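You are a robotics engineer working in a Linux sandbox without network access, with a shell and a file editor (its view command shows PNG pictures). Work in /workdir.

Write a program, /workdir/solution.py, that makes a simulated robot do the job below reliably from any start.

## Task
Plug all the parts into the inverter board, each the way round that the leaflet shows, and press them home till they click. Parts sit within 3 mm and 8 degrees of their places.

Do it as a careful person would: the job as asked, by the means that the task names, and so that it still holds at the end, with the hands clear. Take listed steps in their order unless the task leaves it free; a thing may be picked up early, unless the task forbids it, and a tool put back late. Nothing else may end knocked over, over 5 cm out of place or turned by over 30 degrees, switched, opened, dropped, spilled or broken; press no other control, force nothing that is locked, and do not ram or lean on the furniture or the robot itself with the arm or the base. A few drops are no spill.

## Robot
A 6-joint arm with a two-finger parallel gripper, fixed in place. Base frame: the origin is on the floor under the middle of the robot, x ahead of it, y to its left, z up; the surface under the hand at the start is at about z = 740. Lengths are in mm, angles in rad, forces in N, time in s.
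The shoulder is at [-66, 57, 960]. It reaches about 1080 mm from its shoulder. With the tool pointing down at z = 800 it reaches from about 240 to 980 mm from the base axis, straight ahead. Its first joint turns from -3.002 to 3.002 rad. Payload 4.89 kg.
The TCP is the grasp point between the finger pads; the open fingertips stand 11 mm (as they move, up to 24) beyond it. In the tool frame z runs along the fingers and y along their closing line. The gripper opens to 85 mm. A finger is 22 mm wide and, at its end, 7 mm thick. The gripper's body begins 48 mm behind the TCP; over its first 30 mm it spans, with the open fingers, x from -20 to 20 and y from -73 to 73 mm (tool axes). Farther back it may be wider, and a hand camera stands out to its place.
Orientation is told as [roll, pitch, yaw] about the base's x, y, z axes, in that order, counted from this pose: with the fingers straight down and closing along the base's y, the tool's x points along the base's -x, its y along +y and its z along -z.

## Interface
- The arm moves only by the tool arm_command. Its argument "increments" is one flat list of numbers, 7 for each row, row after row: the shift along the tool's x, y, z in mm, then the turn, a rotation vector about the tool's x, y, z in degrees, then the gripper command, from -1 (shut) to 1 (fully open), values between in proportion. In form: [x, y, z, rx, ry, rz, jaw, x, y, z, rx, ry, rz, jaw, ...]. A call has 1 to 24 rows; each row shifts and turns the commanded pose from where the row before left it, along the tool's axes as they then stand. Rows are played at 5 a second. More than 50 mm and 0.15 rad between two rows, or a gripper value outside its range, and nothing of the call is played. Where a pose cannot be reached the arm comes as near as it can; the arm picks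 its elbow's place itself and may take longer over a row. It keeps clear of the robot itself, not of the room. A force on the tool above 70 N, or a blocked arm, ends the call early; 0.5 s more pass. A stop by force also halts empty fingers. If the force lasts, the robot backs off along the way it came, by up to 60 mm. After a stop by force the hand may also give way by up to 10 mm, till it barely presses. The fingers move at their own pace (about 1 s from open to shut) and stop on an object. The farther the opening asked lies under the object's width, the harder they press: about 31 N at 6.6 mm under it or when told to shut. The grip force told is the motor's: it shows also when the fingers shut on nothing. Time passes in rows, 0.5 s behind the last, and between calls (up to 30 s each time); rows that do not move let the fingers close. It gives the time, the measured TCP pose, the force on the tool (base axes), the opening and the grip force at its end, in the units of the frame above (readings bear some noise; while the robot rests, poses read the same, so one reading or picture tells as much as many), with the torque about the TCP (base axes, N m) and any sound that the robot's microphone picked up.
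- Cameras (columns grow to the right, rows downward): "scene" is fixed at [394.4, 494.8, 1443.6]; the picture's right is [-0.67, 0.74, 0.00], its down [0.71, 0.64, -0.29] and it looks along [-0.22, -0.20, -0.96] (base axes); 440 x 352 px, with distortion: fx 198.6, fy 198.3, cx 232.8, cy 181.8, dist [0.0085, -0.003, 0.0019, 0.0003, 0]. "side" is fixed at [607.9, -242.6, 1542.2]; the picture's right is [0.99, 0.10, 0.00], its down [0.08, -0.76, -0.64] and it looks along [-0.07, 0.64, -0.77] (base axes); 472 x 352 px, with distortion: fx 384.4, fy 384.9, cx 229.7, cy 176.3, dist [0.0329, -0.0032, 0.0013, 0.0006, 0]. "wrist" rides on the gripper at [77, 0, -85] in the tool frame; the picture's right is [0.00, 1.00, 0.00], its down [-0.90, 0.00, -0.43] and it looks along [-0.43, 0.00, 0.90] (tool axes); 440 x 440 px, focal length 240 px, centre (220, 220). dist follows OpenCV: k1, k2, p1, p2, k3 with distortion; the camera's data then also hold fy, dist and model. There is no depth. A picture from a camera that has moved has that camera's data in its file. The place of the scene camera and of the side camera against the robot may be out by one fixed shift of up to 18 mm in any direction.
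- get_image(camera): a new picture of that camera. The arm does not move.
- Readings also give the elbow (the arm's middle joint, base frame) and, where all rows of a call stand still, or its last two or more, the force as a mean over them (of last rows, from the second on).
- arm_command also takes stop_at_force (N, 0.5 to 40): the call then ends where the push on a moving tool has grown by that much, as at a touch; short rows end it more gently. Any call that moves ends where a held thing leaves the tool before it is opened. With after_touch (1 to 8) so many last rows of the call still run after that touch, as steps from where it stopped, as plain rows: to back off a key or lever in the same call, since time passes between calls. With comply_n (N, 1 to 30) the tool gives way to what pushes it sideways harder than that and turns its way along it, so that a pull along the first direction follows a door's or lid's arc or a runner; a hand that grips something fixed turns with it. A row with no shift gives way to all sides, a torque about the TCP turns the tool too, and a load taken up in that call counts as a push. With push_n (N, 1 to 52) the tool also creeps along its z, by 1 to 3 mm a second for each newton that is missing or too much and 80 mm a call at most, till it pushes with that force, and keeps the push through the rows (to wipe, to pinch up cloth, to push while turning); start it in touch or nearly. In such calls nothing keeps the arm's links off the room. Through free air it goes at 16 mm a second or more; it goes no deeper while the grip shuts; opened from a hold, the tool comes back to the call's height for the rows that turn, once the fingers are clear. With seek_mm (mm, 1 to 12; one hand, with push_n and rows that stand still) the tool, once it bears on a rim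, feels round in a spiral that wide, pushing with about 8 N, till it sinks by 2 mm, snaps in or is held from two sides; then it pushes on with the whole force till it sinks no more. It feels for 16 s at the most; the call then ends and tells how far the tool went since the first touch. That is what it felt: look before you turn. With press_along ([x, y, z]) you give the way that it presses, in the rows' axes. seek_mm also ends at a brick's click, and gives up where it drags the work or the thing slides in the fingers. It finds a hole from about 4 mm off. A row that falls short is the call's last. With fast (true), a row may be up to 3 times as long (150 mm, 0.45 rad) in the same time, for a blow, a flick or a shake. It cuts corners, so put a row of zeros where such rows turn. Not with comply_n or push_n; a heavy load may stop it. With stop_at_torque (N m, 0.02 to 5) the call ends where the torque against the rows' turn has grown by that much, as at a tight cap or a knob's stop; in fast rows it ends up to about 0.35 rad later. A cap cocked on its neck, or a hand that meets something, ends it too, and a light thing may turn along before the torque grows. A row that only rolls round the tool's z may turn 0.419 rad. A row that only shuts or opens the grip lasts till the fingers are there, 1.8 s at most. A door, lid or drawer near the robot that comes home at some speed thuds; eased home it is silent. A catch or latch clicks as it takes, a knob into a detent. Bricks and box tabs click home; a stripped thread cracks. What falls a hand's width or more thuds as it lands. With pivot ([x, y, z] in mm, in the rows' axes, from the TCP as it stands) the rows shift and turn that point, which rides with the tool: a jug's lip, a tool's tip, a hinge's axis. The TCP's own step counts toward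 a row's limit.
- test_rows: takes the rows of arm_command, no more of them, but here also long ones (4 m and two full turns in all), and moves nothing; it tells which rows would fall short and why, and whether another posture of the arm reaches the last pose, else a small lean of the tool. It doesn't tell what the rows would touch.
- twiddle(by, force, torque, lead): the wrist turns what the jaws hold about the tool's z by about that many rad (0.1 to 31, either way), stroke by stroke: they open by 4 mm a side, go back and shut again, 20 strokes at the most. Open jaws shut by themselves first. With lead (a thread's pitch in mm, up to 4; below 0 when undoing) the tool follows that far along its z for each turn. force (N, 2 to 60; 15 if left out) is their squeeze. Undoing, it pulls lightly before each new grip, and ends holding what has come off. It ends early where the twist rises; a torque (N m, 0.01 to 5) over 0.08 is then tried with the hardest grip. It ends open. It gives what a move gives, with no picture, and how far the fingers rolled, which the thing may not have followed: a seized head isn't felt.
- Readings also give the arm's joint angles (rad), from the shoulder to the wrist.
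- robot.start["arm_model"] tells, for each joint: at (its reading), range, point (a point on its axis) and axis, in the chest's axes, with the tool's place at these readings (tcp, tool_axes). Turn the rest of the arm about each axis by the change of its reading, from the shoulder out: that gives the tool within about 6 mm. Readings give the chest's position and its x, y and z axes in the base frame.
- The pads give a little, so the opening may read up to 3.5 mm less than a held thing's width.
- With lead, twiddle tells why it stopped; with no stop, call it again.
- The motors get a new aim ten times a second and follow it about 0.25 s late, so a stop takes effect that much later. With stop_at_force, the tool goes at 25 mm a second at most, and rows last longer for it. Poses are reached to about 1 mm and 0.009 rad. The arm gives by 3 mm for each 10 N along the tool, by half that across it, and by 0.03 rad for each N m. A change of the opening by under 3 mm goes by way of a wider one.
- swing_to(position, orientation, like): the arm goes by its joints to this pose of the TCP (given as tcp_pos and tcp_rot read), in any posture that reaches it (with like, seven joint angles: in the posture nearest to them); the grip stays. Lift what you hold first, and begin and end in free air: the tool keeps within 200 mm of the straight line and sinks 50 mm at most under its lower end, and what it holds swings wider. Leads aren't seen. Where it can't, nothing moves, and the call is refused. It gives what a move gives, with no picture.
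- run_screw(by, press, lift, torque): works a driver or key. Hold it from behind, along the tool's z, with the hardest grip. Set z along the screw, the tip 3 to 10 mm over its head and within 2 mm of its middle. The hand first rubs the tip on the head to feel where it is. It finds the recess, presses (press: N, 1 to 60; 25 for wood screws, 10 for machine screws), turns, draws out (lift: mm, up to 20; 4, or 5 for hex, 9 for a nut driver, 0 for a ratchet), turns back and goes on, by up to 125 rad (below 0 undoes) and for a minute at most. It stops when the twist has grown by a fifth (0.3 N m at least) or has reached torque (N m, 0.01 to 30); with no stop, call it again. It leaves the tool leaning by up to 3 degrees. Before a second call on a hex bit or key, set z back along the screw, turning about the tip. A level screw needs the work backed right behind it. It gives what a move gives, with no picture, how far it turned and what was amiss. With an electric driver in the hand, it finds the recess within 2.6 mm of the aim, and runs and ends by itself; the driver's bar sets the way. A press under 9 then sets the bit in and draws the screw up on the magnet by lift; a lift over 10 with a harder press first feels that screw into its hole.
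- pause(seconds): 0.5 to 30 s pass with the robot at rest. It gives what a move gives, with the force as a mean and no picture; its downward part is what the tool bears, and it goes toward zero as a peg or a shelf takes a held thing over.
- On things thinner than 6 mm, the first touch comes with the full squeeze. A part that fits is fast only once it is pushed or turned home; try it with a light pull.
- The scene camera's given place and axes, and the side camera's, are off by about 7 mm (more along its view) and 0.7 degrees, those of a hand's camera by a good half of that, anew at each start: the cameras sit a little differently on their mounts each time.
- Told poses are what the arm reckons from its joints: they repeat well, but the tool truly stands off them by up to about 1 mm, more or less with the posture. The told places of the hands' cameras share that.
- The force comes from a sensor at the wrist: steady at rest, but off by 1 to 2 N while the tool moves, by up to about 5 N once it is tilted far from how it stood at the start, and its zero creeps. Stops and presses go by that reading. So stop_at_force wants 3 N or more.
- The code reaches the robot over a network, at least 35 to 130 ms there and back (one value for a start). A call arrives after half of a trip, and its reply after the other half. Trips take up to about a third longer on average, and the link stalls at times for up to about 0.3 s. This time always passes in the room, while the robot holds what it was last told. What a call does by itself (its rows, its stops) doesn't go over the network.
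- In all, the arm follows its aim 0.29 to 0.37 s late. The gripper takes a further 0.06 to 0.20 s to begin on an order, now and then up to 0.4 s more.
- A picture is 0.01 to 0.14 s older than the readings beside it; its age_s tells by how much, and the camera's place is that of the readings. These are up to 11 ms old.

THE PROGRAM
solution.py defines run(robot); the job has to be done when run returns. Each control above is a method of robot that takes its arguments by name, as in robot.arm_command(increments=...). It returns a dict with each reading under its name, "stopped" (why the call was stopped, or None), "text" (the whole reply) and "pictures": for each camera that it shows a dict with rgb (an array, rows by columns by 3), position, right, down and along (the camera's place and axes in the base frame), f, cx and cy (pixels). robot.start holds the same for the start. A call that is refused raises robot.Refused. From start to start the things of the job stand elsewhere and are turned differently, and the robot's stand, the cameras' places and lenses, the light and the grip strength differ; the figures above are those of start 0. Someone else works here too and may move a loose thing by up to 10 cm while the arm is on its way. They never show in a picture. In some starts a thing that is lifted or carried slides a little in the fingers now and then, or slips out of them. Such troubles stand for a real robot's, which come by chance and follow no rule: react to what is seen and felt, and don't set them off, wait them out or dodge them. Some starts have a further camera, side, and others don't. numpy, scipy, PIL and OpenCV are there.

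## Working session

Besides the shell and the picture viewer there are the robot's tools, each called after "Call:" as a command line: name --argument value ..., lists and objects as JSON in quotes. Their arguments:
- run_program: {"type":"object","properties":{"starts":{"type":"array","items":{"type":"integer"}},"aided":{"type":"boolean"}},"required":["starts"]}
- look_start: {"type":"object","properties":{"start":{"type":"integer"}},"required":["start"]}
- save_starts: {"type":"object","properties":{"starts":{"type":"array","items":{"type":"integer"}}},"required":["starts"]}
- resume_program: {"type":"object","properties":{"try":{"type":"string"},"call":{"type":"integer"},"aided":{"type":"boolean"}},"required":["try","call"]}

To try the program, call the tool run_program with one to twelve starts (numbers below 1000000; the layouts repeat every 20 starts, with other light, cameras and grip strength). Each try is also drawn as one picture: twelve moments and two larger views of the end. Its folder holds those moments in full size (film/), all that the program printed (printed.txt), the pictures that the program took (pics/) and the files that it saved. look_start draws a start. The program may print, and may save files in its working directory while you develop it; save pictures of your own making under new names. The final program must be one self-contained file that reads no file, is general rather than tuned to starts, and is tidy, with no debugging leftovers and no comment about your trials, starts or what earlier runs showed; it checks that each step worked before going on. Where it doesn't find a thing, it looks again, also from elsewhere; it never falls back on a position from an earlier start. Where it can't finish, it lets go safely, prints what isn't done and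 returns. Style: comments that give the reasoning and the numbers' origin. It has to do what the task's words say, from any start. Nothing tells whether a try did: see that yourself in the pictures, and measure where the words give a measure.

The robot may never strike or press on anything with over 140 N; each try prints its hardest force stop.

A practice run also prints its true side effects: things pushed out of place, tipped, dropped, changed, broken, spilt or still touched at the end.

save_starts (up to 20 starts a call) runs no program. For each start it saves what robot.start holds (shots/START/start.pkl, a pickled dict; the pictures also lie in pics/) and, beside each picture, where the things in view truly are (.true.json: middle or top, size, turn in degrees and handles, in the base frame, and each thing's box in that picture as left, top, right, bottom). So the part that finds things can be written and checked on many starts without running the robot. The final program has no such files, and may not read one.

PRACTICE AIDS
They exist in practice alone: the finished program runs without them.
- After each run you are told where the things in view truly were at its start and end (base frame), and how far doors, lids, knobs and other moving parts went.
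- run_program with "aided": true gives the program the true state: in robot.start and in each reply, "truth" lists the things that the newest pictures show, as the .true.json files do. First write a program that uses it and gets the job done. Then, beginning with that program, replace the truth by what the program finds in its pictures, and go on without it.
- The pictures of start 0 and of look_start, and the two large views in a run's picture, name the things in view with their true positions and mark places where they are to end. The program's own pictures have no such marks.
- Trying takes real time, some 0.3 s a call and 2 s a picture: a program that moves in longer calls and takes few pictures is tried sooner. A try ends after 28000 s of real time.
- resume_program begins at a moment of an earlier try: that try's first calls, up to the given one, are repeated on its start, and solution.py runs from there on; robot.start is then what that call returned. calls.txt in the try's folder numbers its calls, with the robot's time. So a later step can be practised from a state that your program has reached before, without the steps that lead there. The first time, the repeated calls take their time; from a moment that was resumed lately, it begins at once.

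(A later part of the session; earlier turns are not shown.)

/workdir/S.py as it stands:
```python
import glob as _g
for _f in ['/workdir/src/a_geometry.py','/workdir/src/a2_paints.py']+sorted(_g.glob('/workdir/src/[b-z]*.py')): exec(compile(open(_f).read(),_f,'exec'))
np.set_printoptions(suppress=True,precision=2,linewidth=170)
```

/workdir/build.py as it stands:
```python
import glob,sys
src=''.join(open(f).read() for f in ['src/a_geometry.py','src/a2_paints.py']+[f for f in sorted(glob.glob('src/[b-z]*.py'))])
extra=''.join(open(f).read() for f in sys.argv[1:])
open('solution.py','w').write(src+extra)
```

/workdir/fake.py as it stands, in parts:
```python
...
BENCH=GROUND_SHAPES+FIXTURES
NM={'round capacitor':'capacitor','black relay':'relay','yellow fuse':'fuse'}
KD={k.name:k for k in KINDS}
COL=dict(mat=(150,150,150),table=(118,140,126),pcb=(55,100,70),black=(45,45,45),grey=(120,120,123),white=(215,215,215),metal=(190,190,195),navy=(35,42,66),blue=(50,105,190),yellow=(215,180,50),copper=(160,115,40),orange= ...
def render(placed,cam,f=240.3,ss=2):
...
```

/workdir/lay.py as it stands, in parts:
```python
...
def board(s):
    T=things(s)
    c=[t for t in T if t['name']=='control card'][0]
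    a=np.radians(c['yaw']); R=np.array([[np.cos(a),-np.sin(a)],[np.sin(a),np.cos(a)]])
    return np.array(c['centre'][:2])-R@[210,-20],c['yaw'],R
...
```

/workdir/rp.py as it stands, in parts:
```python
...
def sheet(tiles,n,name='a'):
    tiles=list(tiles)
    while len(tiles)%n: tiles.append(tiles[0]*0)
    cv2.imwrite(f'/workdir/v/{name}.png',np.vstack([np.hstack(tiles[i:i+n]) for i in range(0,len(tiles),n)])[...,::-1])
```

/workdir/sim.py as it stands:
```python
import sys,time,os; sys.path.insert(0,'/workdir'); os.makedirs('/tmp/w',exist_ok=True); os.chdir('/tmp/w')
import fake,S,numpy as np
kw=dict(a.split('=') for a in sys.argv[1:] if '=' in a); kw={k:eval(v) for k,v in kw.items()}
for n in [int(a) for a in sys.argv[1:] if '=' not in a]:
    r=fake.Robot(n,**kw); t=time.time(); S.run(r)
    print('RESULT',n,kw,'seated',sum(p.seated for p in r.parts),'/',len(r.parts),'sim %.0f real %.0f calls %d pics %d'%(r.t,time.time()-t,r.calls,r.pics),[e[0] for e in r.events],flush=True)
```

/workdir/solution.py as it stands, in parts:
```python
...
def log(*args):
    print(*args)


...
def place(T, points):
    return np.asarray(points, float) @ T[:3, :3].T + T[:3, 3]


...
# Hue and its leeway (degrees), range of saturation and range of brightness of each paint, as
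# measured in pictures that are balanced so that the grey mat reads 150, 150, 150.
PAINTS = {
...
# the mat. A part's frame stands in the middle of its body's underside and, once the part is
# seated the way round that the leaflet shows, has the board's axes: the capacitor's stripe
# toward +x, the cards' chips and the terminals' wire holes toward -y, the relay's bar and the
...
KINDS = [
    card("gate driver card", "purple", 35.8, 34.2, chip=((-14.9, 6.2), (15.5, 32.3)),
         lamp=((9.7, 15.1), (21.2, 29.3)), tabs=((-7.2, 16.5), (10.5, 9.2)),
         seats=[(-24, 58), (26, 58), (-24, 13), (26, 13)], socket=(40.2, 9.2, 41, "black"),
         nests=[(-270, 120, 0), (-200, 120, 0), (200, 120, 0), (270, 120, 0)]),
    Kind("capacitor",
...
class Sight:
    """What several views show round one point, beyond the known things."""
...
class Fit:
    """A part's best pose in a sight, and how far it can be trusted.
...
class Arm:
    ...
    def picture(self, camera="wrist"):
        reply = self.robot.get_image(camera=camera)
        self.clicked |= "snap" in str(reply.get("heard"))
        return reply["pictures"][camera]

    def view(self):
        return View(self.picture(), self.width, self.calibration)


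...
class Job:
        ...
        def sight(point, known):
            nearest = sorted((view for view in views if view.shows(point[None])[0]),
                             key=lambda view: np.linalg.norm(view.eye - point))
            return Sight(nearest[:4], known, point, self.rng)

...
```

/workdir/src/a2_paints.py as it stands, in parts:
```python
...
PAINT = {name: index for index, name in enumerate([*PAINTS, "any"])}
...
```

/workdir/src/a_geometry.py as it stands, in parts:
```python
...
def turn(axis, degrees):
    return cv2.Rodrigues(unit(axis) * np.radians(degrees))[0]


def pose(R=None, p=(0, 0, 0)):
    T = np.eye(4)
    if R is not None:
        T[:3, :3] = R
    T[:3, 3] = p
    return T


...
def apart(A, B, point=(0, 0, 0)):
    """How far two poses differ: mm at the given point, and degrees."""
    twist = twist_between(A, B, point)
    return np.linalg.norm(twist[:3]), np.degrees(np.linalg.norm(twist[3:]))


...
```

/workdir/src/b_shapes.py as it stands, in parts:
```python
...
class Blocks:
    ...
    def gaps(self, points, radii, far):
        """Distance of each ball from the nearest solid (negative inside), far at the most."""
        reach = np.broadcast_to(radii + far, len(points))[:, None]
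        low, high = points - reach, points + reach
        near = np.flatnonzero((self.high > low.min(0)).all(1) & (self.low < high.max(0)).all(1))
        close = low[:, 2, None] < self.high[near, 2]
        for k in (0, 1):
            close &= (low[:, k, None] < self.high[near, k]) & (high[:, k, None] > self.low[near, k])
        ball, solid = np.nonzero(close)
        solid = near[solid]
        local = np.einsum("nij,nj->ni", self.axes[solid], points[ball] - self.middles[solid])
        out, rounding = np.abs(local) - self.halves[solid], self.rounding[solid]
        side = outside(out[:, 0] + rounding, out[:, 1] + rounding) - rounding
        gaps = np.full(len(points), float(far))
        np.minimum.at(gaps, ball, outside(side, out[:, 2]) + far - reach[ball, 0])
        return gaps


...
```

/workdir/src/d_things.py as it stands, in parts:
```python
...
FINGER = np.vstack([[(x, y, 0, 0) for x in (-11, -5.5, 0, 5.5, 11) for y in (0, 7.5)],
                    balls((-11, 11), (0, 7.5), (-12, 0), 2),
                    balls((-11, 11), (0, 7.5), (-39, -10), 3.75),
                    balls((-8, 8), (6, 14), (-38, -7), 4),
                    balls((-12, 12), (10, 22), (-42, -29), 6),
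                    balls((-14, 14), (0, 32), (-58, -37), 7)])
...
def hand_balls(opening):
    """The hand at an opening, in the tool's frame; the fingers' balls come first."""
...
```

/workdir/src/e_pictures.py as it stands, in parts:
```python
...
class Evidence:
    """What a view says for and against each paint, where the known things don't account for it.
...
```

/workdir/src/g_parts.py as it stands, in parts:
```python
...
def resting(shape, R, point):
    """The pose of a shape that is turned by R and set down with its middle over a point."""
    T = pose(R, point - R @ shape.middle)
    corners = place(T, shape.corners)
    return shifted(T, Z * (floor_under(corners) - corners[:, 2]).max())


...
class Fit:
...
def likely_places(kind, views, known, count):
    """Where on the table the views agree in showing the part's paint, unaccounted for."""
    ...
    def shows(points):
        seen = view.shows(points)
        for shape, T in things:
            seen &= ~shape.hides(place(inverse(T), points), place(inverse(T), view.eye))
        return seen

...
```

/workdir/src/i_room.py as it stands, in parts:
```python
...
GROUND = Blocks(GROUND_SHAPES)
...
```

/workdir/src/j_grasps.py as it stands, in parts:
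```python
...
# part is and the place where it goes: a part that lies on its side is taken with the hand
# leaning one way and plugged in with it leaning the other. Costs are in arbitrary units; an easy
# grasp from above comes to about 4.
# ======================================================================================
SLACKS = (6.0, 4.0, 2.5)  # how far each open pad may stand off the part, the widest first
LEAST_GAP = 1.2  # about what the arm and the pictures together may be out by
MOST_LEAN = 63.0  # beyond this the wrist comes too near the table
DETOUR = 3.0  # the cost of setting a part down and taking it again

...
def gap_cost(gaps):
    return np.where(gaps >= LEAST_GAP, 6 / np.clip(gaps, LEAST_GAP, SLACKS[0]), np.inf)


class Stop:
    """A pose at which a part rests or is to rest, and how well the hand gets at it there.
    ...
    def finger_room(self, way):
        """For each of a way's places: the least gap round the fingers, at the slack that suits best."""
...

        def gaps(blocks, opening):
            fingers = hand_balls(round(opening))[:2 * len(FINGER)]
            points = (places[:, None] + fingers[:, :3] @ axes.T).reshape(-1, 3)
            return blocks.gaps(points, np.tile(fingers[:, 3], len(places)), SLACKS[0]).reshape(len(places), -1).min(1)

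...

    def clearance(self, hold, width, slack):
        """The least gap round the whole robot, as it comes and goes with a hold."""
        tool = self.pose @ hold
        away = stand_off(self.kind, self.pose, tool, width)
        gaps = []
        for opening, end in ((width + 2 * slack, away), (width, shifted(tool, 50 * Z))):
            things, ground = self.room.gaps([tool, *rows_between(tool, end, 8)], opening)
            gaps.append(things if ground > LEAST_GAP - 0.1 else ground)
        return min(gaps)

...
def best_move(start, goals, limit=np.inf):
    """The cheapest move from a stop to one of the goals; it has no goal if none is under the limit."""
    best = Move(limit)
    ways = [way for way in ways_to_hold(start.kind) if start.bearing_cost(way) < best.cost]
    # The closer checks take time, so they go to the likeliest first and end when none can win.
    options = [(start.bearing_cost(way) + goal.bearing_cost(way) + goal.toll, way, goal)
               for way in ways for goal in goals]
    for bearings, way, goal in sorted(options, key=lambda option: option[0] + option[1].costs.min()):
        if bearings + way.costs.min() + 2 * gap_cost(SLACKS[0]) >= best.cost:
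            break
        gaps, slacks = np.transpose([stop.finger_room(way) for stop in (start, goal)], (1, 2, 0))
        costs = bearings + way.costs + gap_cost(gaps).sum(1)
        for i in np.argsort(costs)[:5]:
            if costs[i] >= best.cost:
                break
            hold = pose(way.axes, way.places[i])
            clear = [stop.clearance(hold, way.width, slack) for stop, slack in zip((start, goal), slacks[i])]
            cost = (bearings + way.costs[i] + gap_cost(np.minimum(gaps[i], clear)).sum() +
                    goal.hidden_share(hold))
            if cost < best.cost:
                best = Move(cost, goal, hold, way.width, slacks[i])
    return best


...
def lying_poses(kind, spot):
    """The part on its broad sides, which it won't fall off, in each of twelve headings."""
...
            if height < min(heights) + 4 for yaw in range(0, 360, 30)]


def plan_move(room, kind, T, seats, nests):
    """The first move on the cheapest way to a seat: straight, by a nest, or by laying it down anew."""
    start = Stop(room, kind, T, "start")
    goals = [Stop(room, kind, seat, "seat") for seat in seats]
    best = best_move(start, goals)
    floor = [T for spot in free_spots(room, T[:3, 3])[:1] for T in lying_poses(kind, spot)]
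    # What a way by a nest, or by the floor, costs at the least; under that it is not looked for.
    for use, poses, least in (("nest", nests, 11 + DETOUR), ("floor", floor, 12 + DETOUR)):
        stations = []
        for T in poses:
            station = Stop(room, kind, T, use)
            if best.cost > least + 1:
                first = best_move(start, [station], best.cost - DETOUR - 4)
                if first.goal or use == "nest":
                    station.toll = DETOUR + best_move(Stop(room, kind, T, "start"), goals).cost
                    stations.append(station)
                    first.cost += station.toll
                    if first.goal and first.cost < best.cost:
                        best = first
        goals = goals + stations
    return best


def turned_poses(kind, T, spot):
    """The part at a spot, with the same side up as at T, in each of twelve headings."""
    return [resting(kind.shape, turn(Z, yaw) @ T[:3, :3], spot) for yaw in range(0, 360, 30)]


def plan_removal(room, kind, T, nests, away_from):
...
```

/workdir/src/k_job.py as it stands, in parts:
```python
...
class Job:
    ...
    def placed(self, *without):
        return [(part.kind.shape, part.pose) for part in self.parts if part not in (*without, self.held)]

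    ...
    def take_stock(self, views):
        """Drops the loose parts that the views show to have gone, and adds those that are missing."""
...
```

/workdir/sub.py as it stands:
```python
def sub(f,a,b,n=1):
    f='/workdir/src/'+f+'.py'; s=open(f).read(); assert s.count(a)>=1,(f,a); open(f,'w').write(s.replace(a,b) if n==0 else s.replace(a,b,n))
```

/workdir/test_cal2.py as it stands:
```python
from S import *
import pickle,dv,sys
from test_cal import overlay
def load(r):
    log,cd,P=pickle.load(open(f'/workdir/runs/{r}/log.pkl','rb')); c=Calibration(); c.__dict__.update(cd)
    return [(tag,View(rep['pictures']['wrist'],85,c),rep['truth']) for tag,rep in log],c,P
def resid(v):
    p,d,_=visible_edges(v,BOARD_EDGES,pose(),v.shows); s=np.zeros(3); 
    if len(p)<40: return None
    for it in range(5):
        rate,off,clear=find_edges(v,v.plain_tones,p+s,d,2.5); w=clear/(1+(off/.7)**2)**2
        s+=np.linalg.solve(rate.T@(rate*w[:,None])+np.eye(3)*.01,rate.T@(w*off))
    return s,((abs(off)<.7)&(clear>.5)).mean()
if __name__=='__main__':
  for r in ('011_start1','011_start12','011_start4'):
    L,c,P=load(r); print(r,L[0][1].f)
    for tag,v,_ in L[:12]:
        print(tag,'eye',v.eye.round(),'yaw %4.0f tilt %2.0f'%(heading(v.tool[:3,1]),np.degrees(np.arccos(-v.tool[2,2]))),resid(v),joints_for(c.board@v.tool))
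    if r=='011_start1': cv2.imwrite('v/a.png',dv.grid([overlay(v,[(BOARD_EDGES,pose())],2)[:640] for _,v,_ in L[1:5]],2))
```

```bash
cd /workdir && export OMP_NUM_THREADS=1 && python3 - <<'EOF'
from sub import sub
sub('j_grasps','''        gaps, slacks = np.transpose([stop.finger_room(way) for stop in (start, goal)], (1, 2, 0))
''','''        if any(bearings + (way.costs + gap_cost(stop.finger_room(way)[0])).min() + gap_cost(SLACKS[0]) >= best.cost
               for stop in (goal, start)):
            continue
        gaps, slacks = np.transpose([stop.finger_room(way) for stop in (start, goal)], (1, 2, 0))
''')
s=open('src/j_grasps.py').read()
i=s.index('    # What a way by a nest, or by the floor'); j=s.index('def turned_poses')
s=s[:i]+'''    # What a way by a nest, or by the floor, costs at the least; under that it is not looked for.
    for use, poses, least in (("nest", nests, 12 + DETOUR), ("floor", floor, 13 + DETOUR)):
        stations = []
        for rest in poses:
            if best.cost <= least:
                break
            station = Stop(room, kind, rest, use)
            first = best_move(start, [station], best.cost - DETOUR - EASY)
            # A nest that can't be reached at once may yet be reached from the floor.
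            before = first.cost if first.goal else 2 * EASY + DETOUR if use == "nest" else np.inf
            onward = best_move(Stop(room, kind, rest, "start"), goals, best.cost - before - DETOUR)
            if onward.goal:
                station.toll = DETOUR + onward.cost
                stations.append(station)
                if first.goal:
                    best = first
                    best.cost += station.toll
        goals = goals + stations
    return best


'''+s[j:]
s=s.replace("DETOUR = 3.0  # the cost of setting a part down and taking it again","EASY, DETOUR = 4.0, 3.0  # the costs of an easy move, and of setting a part down and taking it again")
s=s.replace("Costs are in arbitrary units; an easy\n# grasp from above comes to about 4.","Costs are in arbitrary units.")
s=s.replace("best = best_move(start, goals)\n","best = best_move(start, goals, 40)\n")
s=s.replace('''    heights = [np.ptp(kind.shape.corners @ R[2]) for R in kind.lying]
    return [resting(kind.shape, turn(Z, yaw) @ R, spot) for R, height in zip(kind.lying, heights)
            if height < min(heights) + 4 for yaw in range(0, 360, 30)]''','''    heights = [np.ptp(kind.shape.corners @ R[2]) for R in kind.lying]
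    return [resting(kind.shape, turn(Z, yaw) @ R, spot) for R, height in zip(kind.lying, heights)
            if height < min(heights) + 4 for yaw in range(0, 360, 30)]''')
open('src/j_grasps.py','w').write(s)
EOF
timeout 560 python3 -m cProfile -s cumtime test_plan.py 4 17 3 10 2>&1 | cut -c1-135 | head -48
```

```text
start 4
  capacito r  440 up 0.0 floor  12.6 w30.0 lean   4   0 slack [6. 6.] tip [ 0.   9.5 14. ] 211.5s
  fuse     r  487 up 0.0 floor  16.7 w28.8 lean   0   0 slack [6. 6.] tip [ 0.   2.1 11. ] 13.6s
start 17
  capacito r  382 up 0.0 floor  12.8 w30.0 lean  13   0 slack [6. 6.] tip [-5.3 -5.3 26. ] 55.1s
start 3
  ring cho r  760 up 0.0 seat   12.5 w37.0 lean  30 -60 slack [6. 6.] tip [ 0.  -1.9 22.2] 0.5s
  orange t r  443 up 0.0 floor  21.6 w20.2 lean   0   0 slack [6. 6.] tip [ 0.  -6.1 10.4] 13.0s
  orange t r  747 up 0.0 nest   14.4 w20.2 lean -45  45 slack [6. 6.] tip [ 0.   2.3 12.7] 1.0s
start 10
  fuse     r  699 up 0.0 floor  22.1 w28.8 lean  30  30 slack [6. 6.] tip [ 0.  -4.6  8.3] 24.6s
         91846385 function calls (91759456 primitive calls) in 348.669 seconds

   Ordered by: cumulative time

   ncalls  tottime  percall  cumtime  percall filename:lineno(function)
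    392/1    0.003    0.000  348.670  348.670 {built-in method builtins.exec}
        1    0.005    0.005  348.670  348.670 test_plan.py:1(<module>)
       66    0.017    0.000  347.987    5.273 j_grasps.py:179(plan_move)
      428    0.609    0.001  347.689    0.812 j_grasps.py:135(best_move)
   124403  102.485    0.001  253.181    0.002 b_shapes.py:193(gaps)
132279/60768    0.106    0.000  240.237    0.004 {built-in method builtins.any}
    18790    0.117    0.000  240.166    0.013 j_grasps.py:145(<genexpr>)
     6501    0.536    0.000  239.648    0.037 j_grasps.py:98(finger_room)
    71511   16.806    0.000  238.496    0.003 j_grasps.py:102(gaps)
  3352665  113.552    0.000  113.552    0.000 {method 'reduce' of 'numpy.ufunc' objects}
    11844    0.192    0.000   92.114    0.008 j_grasps.py:113(clearance)
    23688    1.195    0.000   73.421    0.003 i_room.py:25(gaps)
   650751    0.301    0.000   56.109    0.000 {method 'min' of 'numpy.ndarray' objects}
   650751    0.177    0.000   55.808    0.000 _methods.py:45(_amin)
   267321    0.153    0.000   54.787    0.000 {method 'max' of 'numpy.ndarray' objects}
   267321    0.073    0.000   54.634    0.000 _methods.py:41(_amax)
    70356    0.138    0.000   33.724    0.000 i_room.py:44(<genexpr>)
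   162830    0.706    0.000   27.591    0.000 d_things.py:235(arm_balls)
   488709    1.766    0.000   18.545    0.000 d_things.py:204(rod)
    23688    0.147    0.000   17.769    0.001 h_arm.py:13(rows_between)
   765864    0.469    0.000   15.965    0.000 fromnumeric.py:51(_wrapfunc)
   166153    0.655    0.000   14.773    0.000 a_geometry.py:61(twist_between)
   248806    0.129    0.000   14.539    0.000 fromnumeric.py:2018(nonzero)
   248806   14.172    0.000   14.172    0.000 {method 'nonzero' of 'numpy.ndarray' objects}
   140503    0.267    0.000   13.989    0.000 a_geometry.py:72(between)
   990561    8.769    0.000   12.328    0.000 _index_tricks_impl.py:344(__getitem__)
   248806   12.181    0.000   12.181    0.000 b_shapes.py:211(outside)
   166153    2.819    0.000   11.175    0.000 a_geometry.py:51(rotvec)
   125655    0.084    0.000    9.844    0.000 einsumfunc.py:1057(einsum)
   125655    9.760    0.000    9.760    0.000 {built-in method numpy._core._multiarray_umath.c_einsum}
   490818    4.536    0.000    7.647    0.000 function_base.py:26(linspace)
   162830    4.536    0.000    7.244    0.000 c_kinematics.py:37(chain)
```

```bash
cd /workdir && export OMP_NUM_THREADS=1 && python3 - <<'EOF'
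from sub import sub
sub('b_shapes','''        reach = np.broadcast_to(radii + far, len(points))[:, None]
        low, high = points - reach, points + reach
        near = np.flatnonzero((self.high > low.min(0)).all(1) & (self.low < high.max(0)).all(1))
        close = low[:, 2, None] < self.high[near, 2]
        for k in (0, 1):
            close &= (low[:, k, None] < self.high[near, k]) & (high[:, k, None] > self.low[near, k])
        ball, solid = np.nonzero(close)
''','''        reach, columns = np.broadcast_to(radii + far, len(points)), points.T.copy()
        low, high = columns - reach, columns + reach
        near = np.flatnonzero((self.high > low.min(1)).all(1) & (self.low < high.max(1)).all(1))
        close = low[2] < self.high[near, 2, None]
        for k in (0, 1):
            close &= (low[k] < self.high[near, k, None]) & (high[k] > self.low[near, k, None])
        solid, ball = np.nonzero(close)
''')
sub('b_shapes','far - reach[ball, 0])','far - reach[ball])')
s=open('src/j_grasps.py').read()
i=s.index('        def gaps(blocks, opening):'); j=s.index('    def clearance(')
s=s[:i]+'''        def gaps(blocks, slack, far=SLACKS[0]):
            fingers = hand_balls(round(way.width + 2 * slack))[:2 * len(FINGER)]
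            points = (places[:, None] + fingers[:, :3] @ axes.T).reshape(-1, 3)
            return blocks.gaps(points, np.tile(fingers[:, 3], len(places)), far).reshape(len(places), -1).min(1)

        shut = np.where(gaps(GROUND, 0, LEAST_GAP) < LEAST_GAP, 0, SLACKS[0])
        if shut.any():
            shut = np.minimum(shut, gaps(self.room.things, 0))
        room, slacks = np.zeros(len(places)), np.full(len(places), SLACKS[0])
        for slack in SLACKS:
            if (np.minimum(shut, slack) > np.maximum(room, LEAST_GAP)).any():
                opened = np.min([shut, gaps(self.room.things, slack), gaps(self.own, slack, slack)], axis=0)
                opened[gaps(GROUND, slack, LEAST_GAP) < LEAST_GAP] = 0
                slacks[opened > room], room = slack, np.maximum(room, opened)
        return room, slacks

'''+s[j:]
s=s.replace("for stop in (goal, start)):","for stop in (start, goal)):")
open('src/j_grasps.py','w').write(s)
EOF
timeout 560 python3 -m cProfile -s cumtime test_plan.py 4 17 3 10 2>&1 | cut -c1-135 | head -28
```

```text
start 4
  capacito r  440 up 0.0 floor  12.6 w30.0 lean   4   0 slack [6. 6.] tip [ 0.   9.5 14. ] 74.9s
  fuse     r  487 up 0.0 floor  16.7 w28.8 lean   0   0 slack [6. 6.] tip [ 0.   2.1 11. ] 6.2s
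start 17
  capacito r  382 up 0.0 floor  12.8 w30.0 lean  13   0 slack [6. 6.] tip [-5.3 -5.3 26. ] 6.9s
start 3
  ring cho r  760 up 0.0 seat   12.5 w37.0 lean  30 -60 slack [6. 6.] tip [ 0.  -1.9 22.2] 0.2s
  orange t r  443 up 0.0 floor  21.6 w20.2 lean   0   0 slack [6. 6.] tip [ 0.  -6.1 10.4] 3.2s
  orange t r  747 up 0.0 nest   14.4 w20.2 lean -45  45 slack [6. 6.] tip [ 0.   2.3 12.7] 0.2s
start 10
  fuse     r  699 up 0.0 floor  22.1 w28.8 lean  30  30 slack [6. 6.] tip [ 0.  -4.6  8.3] 2.9s
         87663408 function calls (87628012 primitive calls) in 108.822 seconds

   Ordered by: cumulative time

   ncalls  tottime  percall  cumtime  percall filename:lineno(function)
    392/1    0.003    0.000  108.822  108.822 {built-in method builtins.exec}
        1    0.004    0.004  108.822  108.822 test_plan.py:1(<module>)
       66    0.016    0.000  108.055    1.637 j_grasps.py:184(plan_move)
      428    0.589    0.001  107.782    0.252 j_grasps.py:140(best_move)
    11844    0.185    0.000   73.495    0.006 j_grasps.py:118(clearance)
    23688    1.189    0.000   54.802    0.002 i_room.py:25(gaps)
    72874   11.757    0.000   27.993    0.000 b_shapes.py:193(gaps)
   162830    0.701    0.000   27.615    0.000 d_things.py:235(arm_balls)
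80750/60768    0.061    0.000   18.697    0.000 {built-in method builtins.any}
    17050    0.064    0.000   18.630    0.001 j_grasps.py:150(<genexpr>)
   488674    1.754    0.000   18.604    0.000 d_things.py:204(rod)
     3727    0.155    0.000   18.301    0.005 j_grasps.py:98(finger_room)
```

```bash
cd /workdir && export OMP_NUM_THREADS=1 && cat > rec.py <<'EOF'


# ---- dev recorder ----
import pickle, io, contextlib
NM={'round capacitor':'capacitor','black relay':'relay','yellow fuse':'fuse'}
EP=[]; STATE={'n':0,'truth':None}; SH={id(k.shape):i for i,k in enumerate(KINDS)}
class Proxy:
    def __init__(s,r): s.r=r; s.start=r.start; s.Refused=r.Refused
    def arm_command(s,**k):
        STATE['n']+=1; rep=s.r.arm_command(**k)
        EP.append(('call',STATE['n'],{a:b for a,b in k.items()},{a:b for a,b in rep.items() if a not in('pictures',)}))
        if rep.get('heard') and 'snap' not in str(rep['heard']): log('      HEARD',rep['heard'])
        return rep
    def get_image(s,**k):
        STATE['n']+=1; rep=s.r.get_image(**k); STATE['truth']=rep.get('truth')
        for p in rep['pictures'].values(): p['n']=STATE['n']
        EP.append(('pic',STATE['n'],rep.get('truth'))); return rep
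def pl(things): return [(SH[id(s)],T) for s,T in things]
def vs(views): return [(v.picture['n'],v.opening) for v in views]
def truth_err(kind,T,c):
    m=place(c.board@T,kind.shape.middle)+(0,0,748-c.board[2,3]); ts=[t for t in STATE['truth'] or [] if NM.get(t['name'],t['name'])==kind.name]
    if not ts: return 'no truth'
    t=min(ts,key=lambda t:np.linalg.norm(t['centre']-m))
    return '%s tilt %s/%.0f'%((t['centre']-m)@c.board[:3,:3],t.get('tilt'),np.degrees(np.arccos(np.clip(T[2,2],-1,1))))
_Sight=Sight.__init__
def _s(self,views,known,point,rng,radius=70,held=False):
    _Sight(self,views,known,point,rng,radius,held); self.rec=(vs(views),pl(known),point)
Sight.__init__=_s
_Fit=Fit.__init__
def _f(self,kind,sight,hints=()):
    _Fit(self,kind,sight,hints); EP.append(('fit',STATE['n'],KINDS.index(kind),sight.rec,list(hints),dict(vars(self))))
Fit.__init__=_f
_held=held_pose
def held_pose(kind,view,known,expected,rng):
    T=_held(kind,view,known,expected,rng); EP.append(('held',STATE['n'],KINDS.index(kind),vs([view]),pl(known),expected,T))
    log('      #%d truth-expected'%STATE['n'],truth_err(kind,expected,view.calibration),'' if T is None else '| -result '+truth_err(kind,T,view.calibration)); return T
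_insp=Job.inspect
def _i(self,part):
    _insp(self,part); log('      #%d truth-inspected'%STATE['n'],truth_err(part.kind,part.pose,self.calibration))
Job.inspect=_i
_run=run
def run(robot):
    job=None; buf=io.StringIO()
    np.set_printoptions(suppress=True,precision=1,linewidth=250,formatter={'float':lambda v:'%.2f'%v if abs(v)<3 else '%.1f'%v if abs(v)<100 else '%.0f'%v})
    try:
        with contextlib.redirect_stdout(buf):
            job=Job(Proxy(robot)); job.run()
    finally:
        open('log.txt','w').write(buf.getvalue()); pickle.dump((EP,dict(vars(job.calibration)) if job else None),open('ep.pkl','wb'))
        L=buf.getvalue().splitlines(); print(sum('again' in l for l in L),'troubles;',L[-1])
EOF
python3 build.py rec.py && python3 -c "import ast;ast.parse(open('solution.py').read())" && (timeout 500 python3 sim.py 4 slip=0.01 > /tmp/s4.txt 2>&1 & timeout 500 python3 sim.py 1 mover=0.01 slide=0.01 > /tmp/s1.txt 2>&1; wait); grep -h "sim\]\|RESULT\|again\|Error\|plugged\|final\|Trace\|While" /tmp/s4.txt /tmp/s1.txt | cut -c1-170
```

```text
Traceback (most recent call last):
KeyError: 'gold'
Traceback (most recent call last):
KeyError: 'gold'
```

```bash
cd /workdir && export OMP_NUM_THREADS=1 && sed -i "s/COL=dict(/COL=dict(gold=(150,135,55),/" fake.py && (timeout 500 python3 sim.py 4 slip=0.01 > /tmp/s4.txt 2>&1 & timeout 500 python3 sim.py 1 mover=0.01 slide=0.01 > /tmp/s1.txt 2>&1; wait); grep -h "sim\]\|RESULT\|again\|Error\|plugged\|final\|Trace\|While" /tmp/s4.txt /tmp/s1.txt | cut -c1-170
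```

```text
      [sim] slip gate driver card [42.0 33.0 65.0] [0.00 0.00 -1.00]
gate driver card: the arm did not get there (the held thing left the tool); looking again.
      [sim] slip fuse [-192 148 12.0] [-0.00 -0.00 1.00]
fuse: the arm did not get there (the held thing left the tool); looking again.
  final gate driver card [2354 0.96 0.57] [188 -692]
  final gate driver card [2613 0.93 0.64] [209 -713]
  final gate driver card [1960 0.95 0.56] [157 -587]
  final current sensor [2257 0.96 0.69] [543 288]
  final ring choke [2369 0.95 0.78] [190 190]
  final control card [4413 0.95 0.64] [353 -951]
  final fuse [1374 0.99 0.84] [110 110]
  final green terminal block [2744 0.99 0.23] [473 236]
  final orange terminal block [978 0.96 0.30] [142 103]
  final capacitor [3798 0.95 0.42] [2094 866]
  final capacitor [4146 0.97 0.47] [2412 1088]
  final capacitor [3993 0.96 0.53] [2359 1012]
  final relay [2204 0.96 0.12] [660 508]
  final gate driver card [2240 0.92 0.66] [179 -600]
  final fuse [1543 1.00 0.84] [123 123]
All parts are plugged in. 798
RESULT 4 {'slip': 0.01} seated 15 / 15 sim 798 real 121 calls 377 pics 134 ['slip', 'slip']
      [sim] moved current sensor [4.0 226 7.0]
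      [sim] moved capacitor [-244 158 6.0]
      [sim] moved orange terminal block [-95.0 -109 8.0]
      [sim] moved capacitor [-509 -23.0 -2.00]
      [sim] moved fuse [-393 -29.0 4.0]
capacitor: the capacitor is not where it was; looking again.
      [sim] moved relay [205 -92.0 9.0]
      [sim] slide
fuse: the fuse has slid, and the fingers no longer fit beside it; looking again.
      [sim] moved fuse [-274 -59.0 12.0]
fuse: the fuse is not where it was; looking again.
      [sim] moved orange terminal block [-115 -141 0.00]
  final gate driver card [2973 0.89 0.41] [238 -790]
  final gate driver card [2281 0.94 0.59] [182 -671]
  final gate driver card [2559 0.94 0.53] [205 -745]
  final gate driver card [2720 0.95 0.44] [218 -542]
  final current sensor [2413 0.96 0.67] [612 319]
  final ring choke [1567 0.91 0.73] [125 125]
  final control card [4489 0.93 0.68] [359 -932]
  final fuse [1574 0.99 0.84] [126 126]
  final green terminal block [2830 0.98 0.27] [463 160]
  final capacitor [4396 0.96 0.45] [2480 1143]
  final capacitor [3239 0.96 0.50] [2065 1033]
  final relay [2247 0.93 0.04] [647 498]
  final orange terminal block [1324 0.96 0.37] [215 147]
  final capacitor [5689 0.97 0.50] [3439 1484]
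  final fuse [1649 1.00 0.84] [132 132]
All parts are plugged in. 797
RESULT 1 {'mover': 0.01, 'slide': 0.01} seated 15 / 15 sim 797 real 76 calls 373 pics 140 ['moved', 'moved', 'moved', 'moved', 'moved', 'moved', 'slide', 'moved', 'moved'
```

```bash
cd /workdir && export OMP_NUM_THREADS=1 && cat > test_stock.py <<'EOF'
from test_cal2 import *
import types,time,S
NM={'round capacitor':'capacitor','black relay':'relay','yellow fuse':'fuse'}
KD={k.name:k for k in KINDS}
for r in sys.argv[1:]:
    L,c,P=load(r); j=Job.__new__(Job); j.parts=[];j.held=None;j.last_seen=[];j.refuted=[];j.rng=np.random.default_rng(0); j.calibration=c
    S.log=lambda *a:None; t=time.time(); j.take_stock([v for _,v,_ in L[:12]]); print(r,len(j.parts),'found %.1fs'%(time.time()-t))
    for tag in dict.fromkeys(t for t,_,_ in L[12:]):
        if 'inverter' in tag[0]: continue
        k=KD[NM.get(tag[0],tag[0])]; p=np.array(tag[1]); W=[v for t,v,_ in L if t==tag]
        part=min(j.parts,key=lambda q:np.linalg.norm(q.middle-p)); f=Fit(k,Sight(W,j.placed(part),part.middle,j.rng),[part.pose])
        print('  %-22s'%k.name,part.kind is k,'survey off',np.round(apart(part.pose,f.pose,k.shape.middle),1),'truth off',place(f.pose,k.shape.middle)-p,f.pose[2,:3],np.array([f.doubt,f.lead,f.fitting,f.gain,f.edges_met]))
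EOF
python3 test_stock.py 011_start1 011_start4 011_start12
```

```text
011_start1 12 found 15.1s
  capacitor              True survey off [1.2 3.4] truth off [ 0.68 -0.27 -2.54] [-0.01 -0.01  1.  ] [   0.2  1078.06    0.85    0.66    0.77]
  fuse                   False survey off [ 23.7 161.5] truth off [-46.8   85.1   21.32] [ 0.24 -0.46 -0.86] [  0.37 127.97   0.21   0.04   0.26]
  capacitor              False survey off [39.4 36.1] truth off [ 20.91 -61.69 -33.72] [0.06 0.25 0.97] [  0.98 213.64   0.36  -0.34   0.15]
  gate driver card       True survey off [1.4 2. ] truth off [ 0.01 -0.06 -2.22] [0.01 0.05 1.  ] [  0.18 932.     0.82   0.46   0.58]
  orange terminal block  True survey off [  9.5 179.5] truth off [ 0.79  0.31 -2.33] [-0.02  0.01  1.  ] [  0.17 157.86   0.84   0.68   0.78]
  fuse                   True survey off [1.5 3.8] truth off [ 0.61 -0.28 -1.98] [-0.01 -1.    0.09] [  0.21 460.47   0.89   0.69   0.72]
  current sensor         True survey off [  1.2 179.5] truth off [ 6.13 -3.41 -2.5 ] [-0.01  1.   -0.02] [ 0.22 15.6   0.88  0.69  0.78]
  capacitor              True survey off [ 1.  16.3] truth off [-0.1   0.18 -2.49] [ 0.01 -0.01  1.  ] [  0.2  823.46   0.86   0.4    0.6 ]
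  relay                  False survey off [ 5.1 94.6] truth off [17.49 91.26 -0.96] [ 0.22 -0.01  0.97] [  0.31 221.56   0.58   0.08   0.27]
  control card           True survey off [4.8 4.6] truth off [-0.35 -0.72 -2.45] [-0.    0.05  1.  ] [   0.2  1559.99    0.8     0.54    0.6 ]
  green terminal block   False survey off [ 21.9 176.6] truth off [ 90.84  -0.94 -15.66] [ 0.1  -0.99  0.08] [ 0.41 83.61  0.05 -0.18  0.33]
  ring choke             True survey off [1.2 5.5] truth off [-0.71  0.08 -2.25] [-0.01  1.   -0.06] [   0.18 1151.12    0.89    0.69    0.74]
011_start4 14 found 10.9s
  capacitor              True survey off [1.1 3.1] truth off [-0.3  -0.22 -1.62] [-0.   -0.01  1.  ] [   0.19 1280.54    0.86    0.68    0.82]
  orange terminal block  True survey off [0.2 1.1] truth off [-0.38  0.17 -1.35] [-0.   -0.02  1.  ] [  0.14 219.48   0.85   0.68   0.82]
  gate driver card       True survey off [0.7 0.2] truth off [-0.17 -0.15 -1.66] [0.   0.06 1.  ] [   0.18 1337.26    0.86    0.51    0.67]
  fuse                   True survey off [  0.2 179.9] truth off [-0.63 -0.42 -1.5 ] [-0.   -1.    0.05] [  0.16 363.87   0.94   0.72   0.77]
  capacitor              True survey off [0.6 2.5] truth off [ 0.03  0.73 -1.31] [0.98 0.21 0.  ] [   0.17 1388.09    0.89    0.7     0.74]
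  fuse                   False survey off [ 19.1 111.7] truth off [-48.94 -74.98   6.54] [-0.29  0.4  -0.87] [ 0.28 86.82  0.24  0.08  0.17]
  capacitor              True survey off [0.4 0.8] truth off [ 0.    0.15 -1.82] [0.01 0.01 1.  ] [   0.18 1543.66    0.95    0.57    0.79]
  relay                  False survey off [30.7 88.7] truth off [18.95 82.53 12.75] [-0.23 -0.97  0.11] [ 1.87 43.32  0.51  0.34  0.43]
  green terminal block   False survey off [ 25.9 120.2] truth off [ 39.26  79.11 -21.92] [-0.06 -0.93  0.36] [ 0.89  0.86  0.08 -0.24  0.27]
  control card           True survey off [0.9 2. ] truth off [-0.31 -0.64 -1.36] [0.   0.04 1.  ] [   0.14 2540.68    0.9     0.6     0.62]
  current sensor         True survey off [0.2 1.5] truth off [-0.42  0.09 -1.27] [-0.01  1.   -0.01] [ 0.19 68.77  0.93  0.74  0.84]
  ring choke             True survey off [0.7 2.1] truth off [-0.38  0.87 -0.83] [-0.    1.   -0.06] [   0.16 1247.74    0.87    0.65    0.77]
011_start12 14 found 11.0s
  capacitor              True survey off [  8.7 114.8] truth off [ 0.61  0.75 -9.45] [-0.25  0.96 -0.12] [  0.68 267.76   0.25  -0.48   0.18]
  gate driver card       True survey off [0.9 1.8] truth off [-1.38  0.7  -1.89] [0.   0.04 1.  ] [   0.14 1642.62    0.87    0.55    0.71]
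  orange terminal block  True survey off [0.6 0.7] truth off [-1.42  0.34 -1.64] [ 0.   -0.01  1.  ] [  0.15 375.64   0.89   0.73   0.8 ]
  fuse                   True survey off [ 0.8 11.2] truth off [-1.65  1.43 -1.41] [ 0.   -1.    0.05] [  0.15 921.01   0.89   0.7    0.78]
  fuse                   True survey off [ 0.8 11.8] truth off [-37.61  -0.77  -1.27] [ 0.01 -1.    0.05] [   0.15 1037.07    0.76    0.56    0.73]
  capacitor              True survey off [0.7 1.4] truth off [-0.9   0.44 -2.13] [-0.01 -0.01  1.  ] [   0.15 2330.8     0.91    0.59    0.83]
  relay                  False survey off [ 15.9 104.2] truth off [-144.35   49.76   -8.22] [ 0.09 -0.57  0.82] [  0.67 316.27   0.53  -0.05   0.27]
  capacitor              True survey off [0.4 0.2] truth off [-1.66  1.68 -2.04] [0.01 0.01 1.  ] [   0.18 1506.04    0.91    0.53    0.81]
  current sensor         True survey off [0.3 0.9] truth off [-1.38  1.98 -1.25] [-0.    1.   -0.01] [0.18 0.   0.92 0.74 0.87]
  green terminal block   False survey off [ 23.9 165. ] truth off [ 19.23  78.12 -20.8 ] [ 0.3  -0.95 -0.11] [ 1.   28.74  0.13 -0.55  0.09]
  control card           True survey off [1.3 1.8] truth off [-1.18  1.47 -1.48] [0.01 0.05 1.  ] [   0.16 2886.82    0.9     0.57    0.62]
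  ring choke             True survey off [0.8 2.3] truth off [-2.28  1.82 -1.06] [-0.13 -0.97 -0.19] [   0.16 1755.16    0.9     0.67    0.77]
```

```bash
cd /workdir && export OMP_NUM_THREADS=1 && cat > /tmp/t.py <<'EOF'
import sys; sys.path.insert(0,'/workdir')
from test_cal2 import *
import types,time,S,rp
NM={'round capacitor':'capacitor','black relay':'relay','yellow fuse':'fuse'}
tiles=[]
for r in sys.argv[1:]:
    L,c,P=load(r); j=Job.__new__(Job); j.parts=[];j.held=None;j.last_seen=[];j.refuted=[];j.rng=np.random.default_rng(0); j.calibration=c
    V=[v for _,v,_ in L[:12]]; j.take_stock(V)
    for p,name in P:
        name=NM.get(name,name); d=min([np.linalg.norm(q.middle-p) for q in j.parts if q.kind.name==name]+[999])
        if d>12: print('MISSED',name,p,sum(v.shows(p[None])[0] for v in V))
    tiles+=[cv2.resize(v.rgb,(300,300)) for v in V[:12]]
rp.sheet(tiles,6)
EOF
python3 /tmp/t.py 011_start4 2>&1 | cut -c1-150
```

```text
  found gate driver card [200.21 114.95  23.68] [0.02 0.05 1.  ] [1.97 0.85 0.41 0.71]
  found gate driver card [269.61 114.72  22.45] [-0.01  0.04  1.  ] [1.83 0.82 0.39 0.62]
  found gate driver card [-200.74  115.05   22.38] [-0.04  0.05  1.  ] [1.72 0.79 0.26 0.67]
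  found gate driver card [-270.15  114.86   22.23] [0.01 0.06 1.  ] [1.61 0.75 0.23 0.64]
  found current sensor [ 294.75 -101.14    7.09] [ 0.01  1.   -0.  ] [2.31 0.84 0.64 0.82]
  found ring choke [355.54 -19.3    8.94] [-0.02  1.   -0.09] [2.24 0.84 0.6  0.8 ]
  found control card [209.68 -20.57  25.31] [-0.01  0.07  1.  ] [2.15 0.85 0.61 0.69]
  found fuse [-249.32  206.27    4.22] [0.   1.   0.05] [2.38 0.93 0.67 0.78]
  found fuse [ 84.85 250.39   1.57] [-0.05 -0.99 -0.12] [2.2  1.   0.73 0.47]
  found orange terminal block [-293.25  156.1    15.09] [ 0.01 -0.03  1.  ] [2.37 0.86 0.7  0.81]
  found capacitor [-377.1  -167.22   14.51] [0.01 0.03 1.  ] [2.3  0.84 0.65 0.82]
  found capacitor [ -4.91 200.91  22.28] [0.01 0.01 1.  ] [2.3  0.92 0.59 0.8 ]
  found capacitor [-229.43 -147.61    7.1 ] [ 0.98  0.17 -0.  ] [2.26 0.81 0.62 0.83]
  found relay [ 32.41 243.68  27.15] [ 0.19  0.82 -0.54] [1.76 0.64 0.38 0.74]
MISSED fuse [-180.91  -79.23    5.61] 10
MISSED inverter leaflet [  0.36 349.73 126.35] 2
MISSED relay [ 72.22 172.65  18.38] 6
MISSED green terminal block [159.16  53.61  16.38] 7
```

View /workdir/v/a.png

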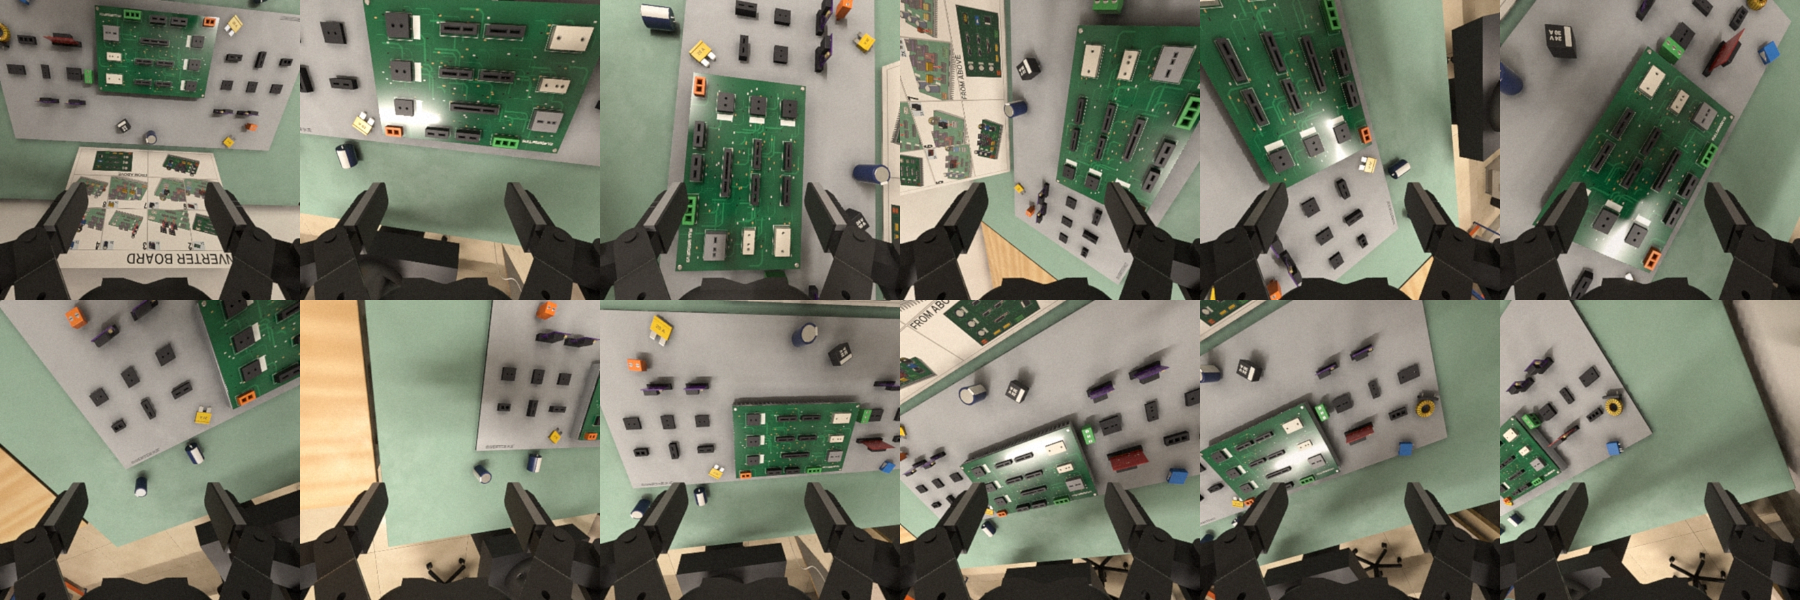

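```bash
cd /workdir && export OMP_NUM_THREADS=1 && cat > /tmp/t.py <<'EOF'
import sys; sys.path.insert(0,'/workdir')
from test_cal2 import *
import types,time,S,rp
KD={k.name:k for k in KINDS}
L,c,P=load('011_start4'); V=[v for _,v,_ in L[:12]]; rng=np.random.default_rng(0); tiles=[]
things=[(KINDS[0].shape,T) for T in KINDS[0].nests]+[(KINDS[4].shape,KINDS[4].nests[0])]
for name in ('fuse','green terminal block','relay'):
    k=KD[name]
    for p in likely_places(k,V,things,5):
        near=sorted((v for v in V if v.shows(p[None])[0]),key=lambda v:np.linalg.norm(v.eye-p))[:4]
        f=Fit(k,Sight(near,things,p,rng)); print(name,p,place(f.pose,k.shape.middle),np.array([f.seen,f.fitting,f.gain,f.edges_met]))
for v in (V[3],V[9],V[10]):
    e=Evidence(v,things); tiles+=[v.rgb,np.dstack([np.clip(e.gain[PAINT[a]]*255,0,255) for a in('yellow','green','black')]).astype(np.uint8)//4*3+(~e.open[...,None]*60).astype(np.uint8)]
rp.sheet([tiles[i] for i in (0,2,4,1,3,5)],3)
EOF
python3 /tmp/t.py 2>&1 | cut -c1-150
```

```text
fuse [ 80. 265.   6.] [ 84.26 249.05   8.37] [218.77   1.     0.71   0.39]
fuse [-240.  210.   14.] [-249.34  206.3     4.16] [1426.49    0.92    0.67    0.78]
fuse [340. -25.  14.] [357.1  -28.08  10.95] [1019.25    0.64    0.46    0.38]
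fuse [-135.  290.    6.] [-135.   290.     8.8] [0. 0. 0. 0.]
fuse [ 45. 410.   6.] [ 45.  410.    8.8] [0. 0. 0. 0.]
green terminal block [120. 265.   6.] [123.75 260.67  15.87] [0. 0. 0. 0.]
green terminal block [ 75. 275.   6.] [ 75.   275.     6.65] [0. 0. 0. 0.]
green terminal block [ 90. 300.   6.] [ 90.   300.     6.65] [0. 0. 0. 0.]
green terminal block [ 60. 300.   6.] [ 60.   300.     6.65] [0. 0. 0. 0.]
green terminal block [-95. 280.   6.] [-95.   280.     6.65] [0. 0. 0. 0.]
relay [140. 275.   6.] [145.18 248.11   5.39] [51.76  0.67  0.23  0.35]
relay [100. 290.   6.] [100. 290.   9.] [0. 0. 0. 0.]
relay [ 65. 250.   6.] [ 76.52 246.59  13.88] [438.58   0.44   0.17   0.58]
relay [ 15. 250.   6.] [ 21.7  246.47  14.97] [477.42   0.71   0.48   0.57]
relay [ 95. 250.   6.] [100.52 246.37  14.83] [688.62   0.53   0.25   0.61]
```

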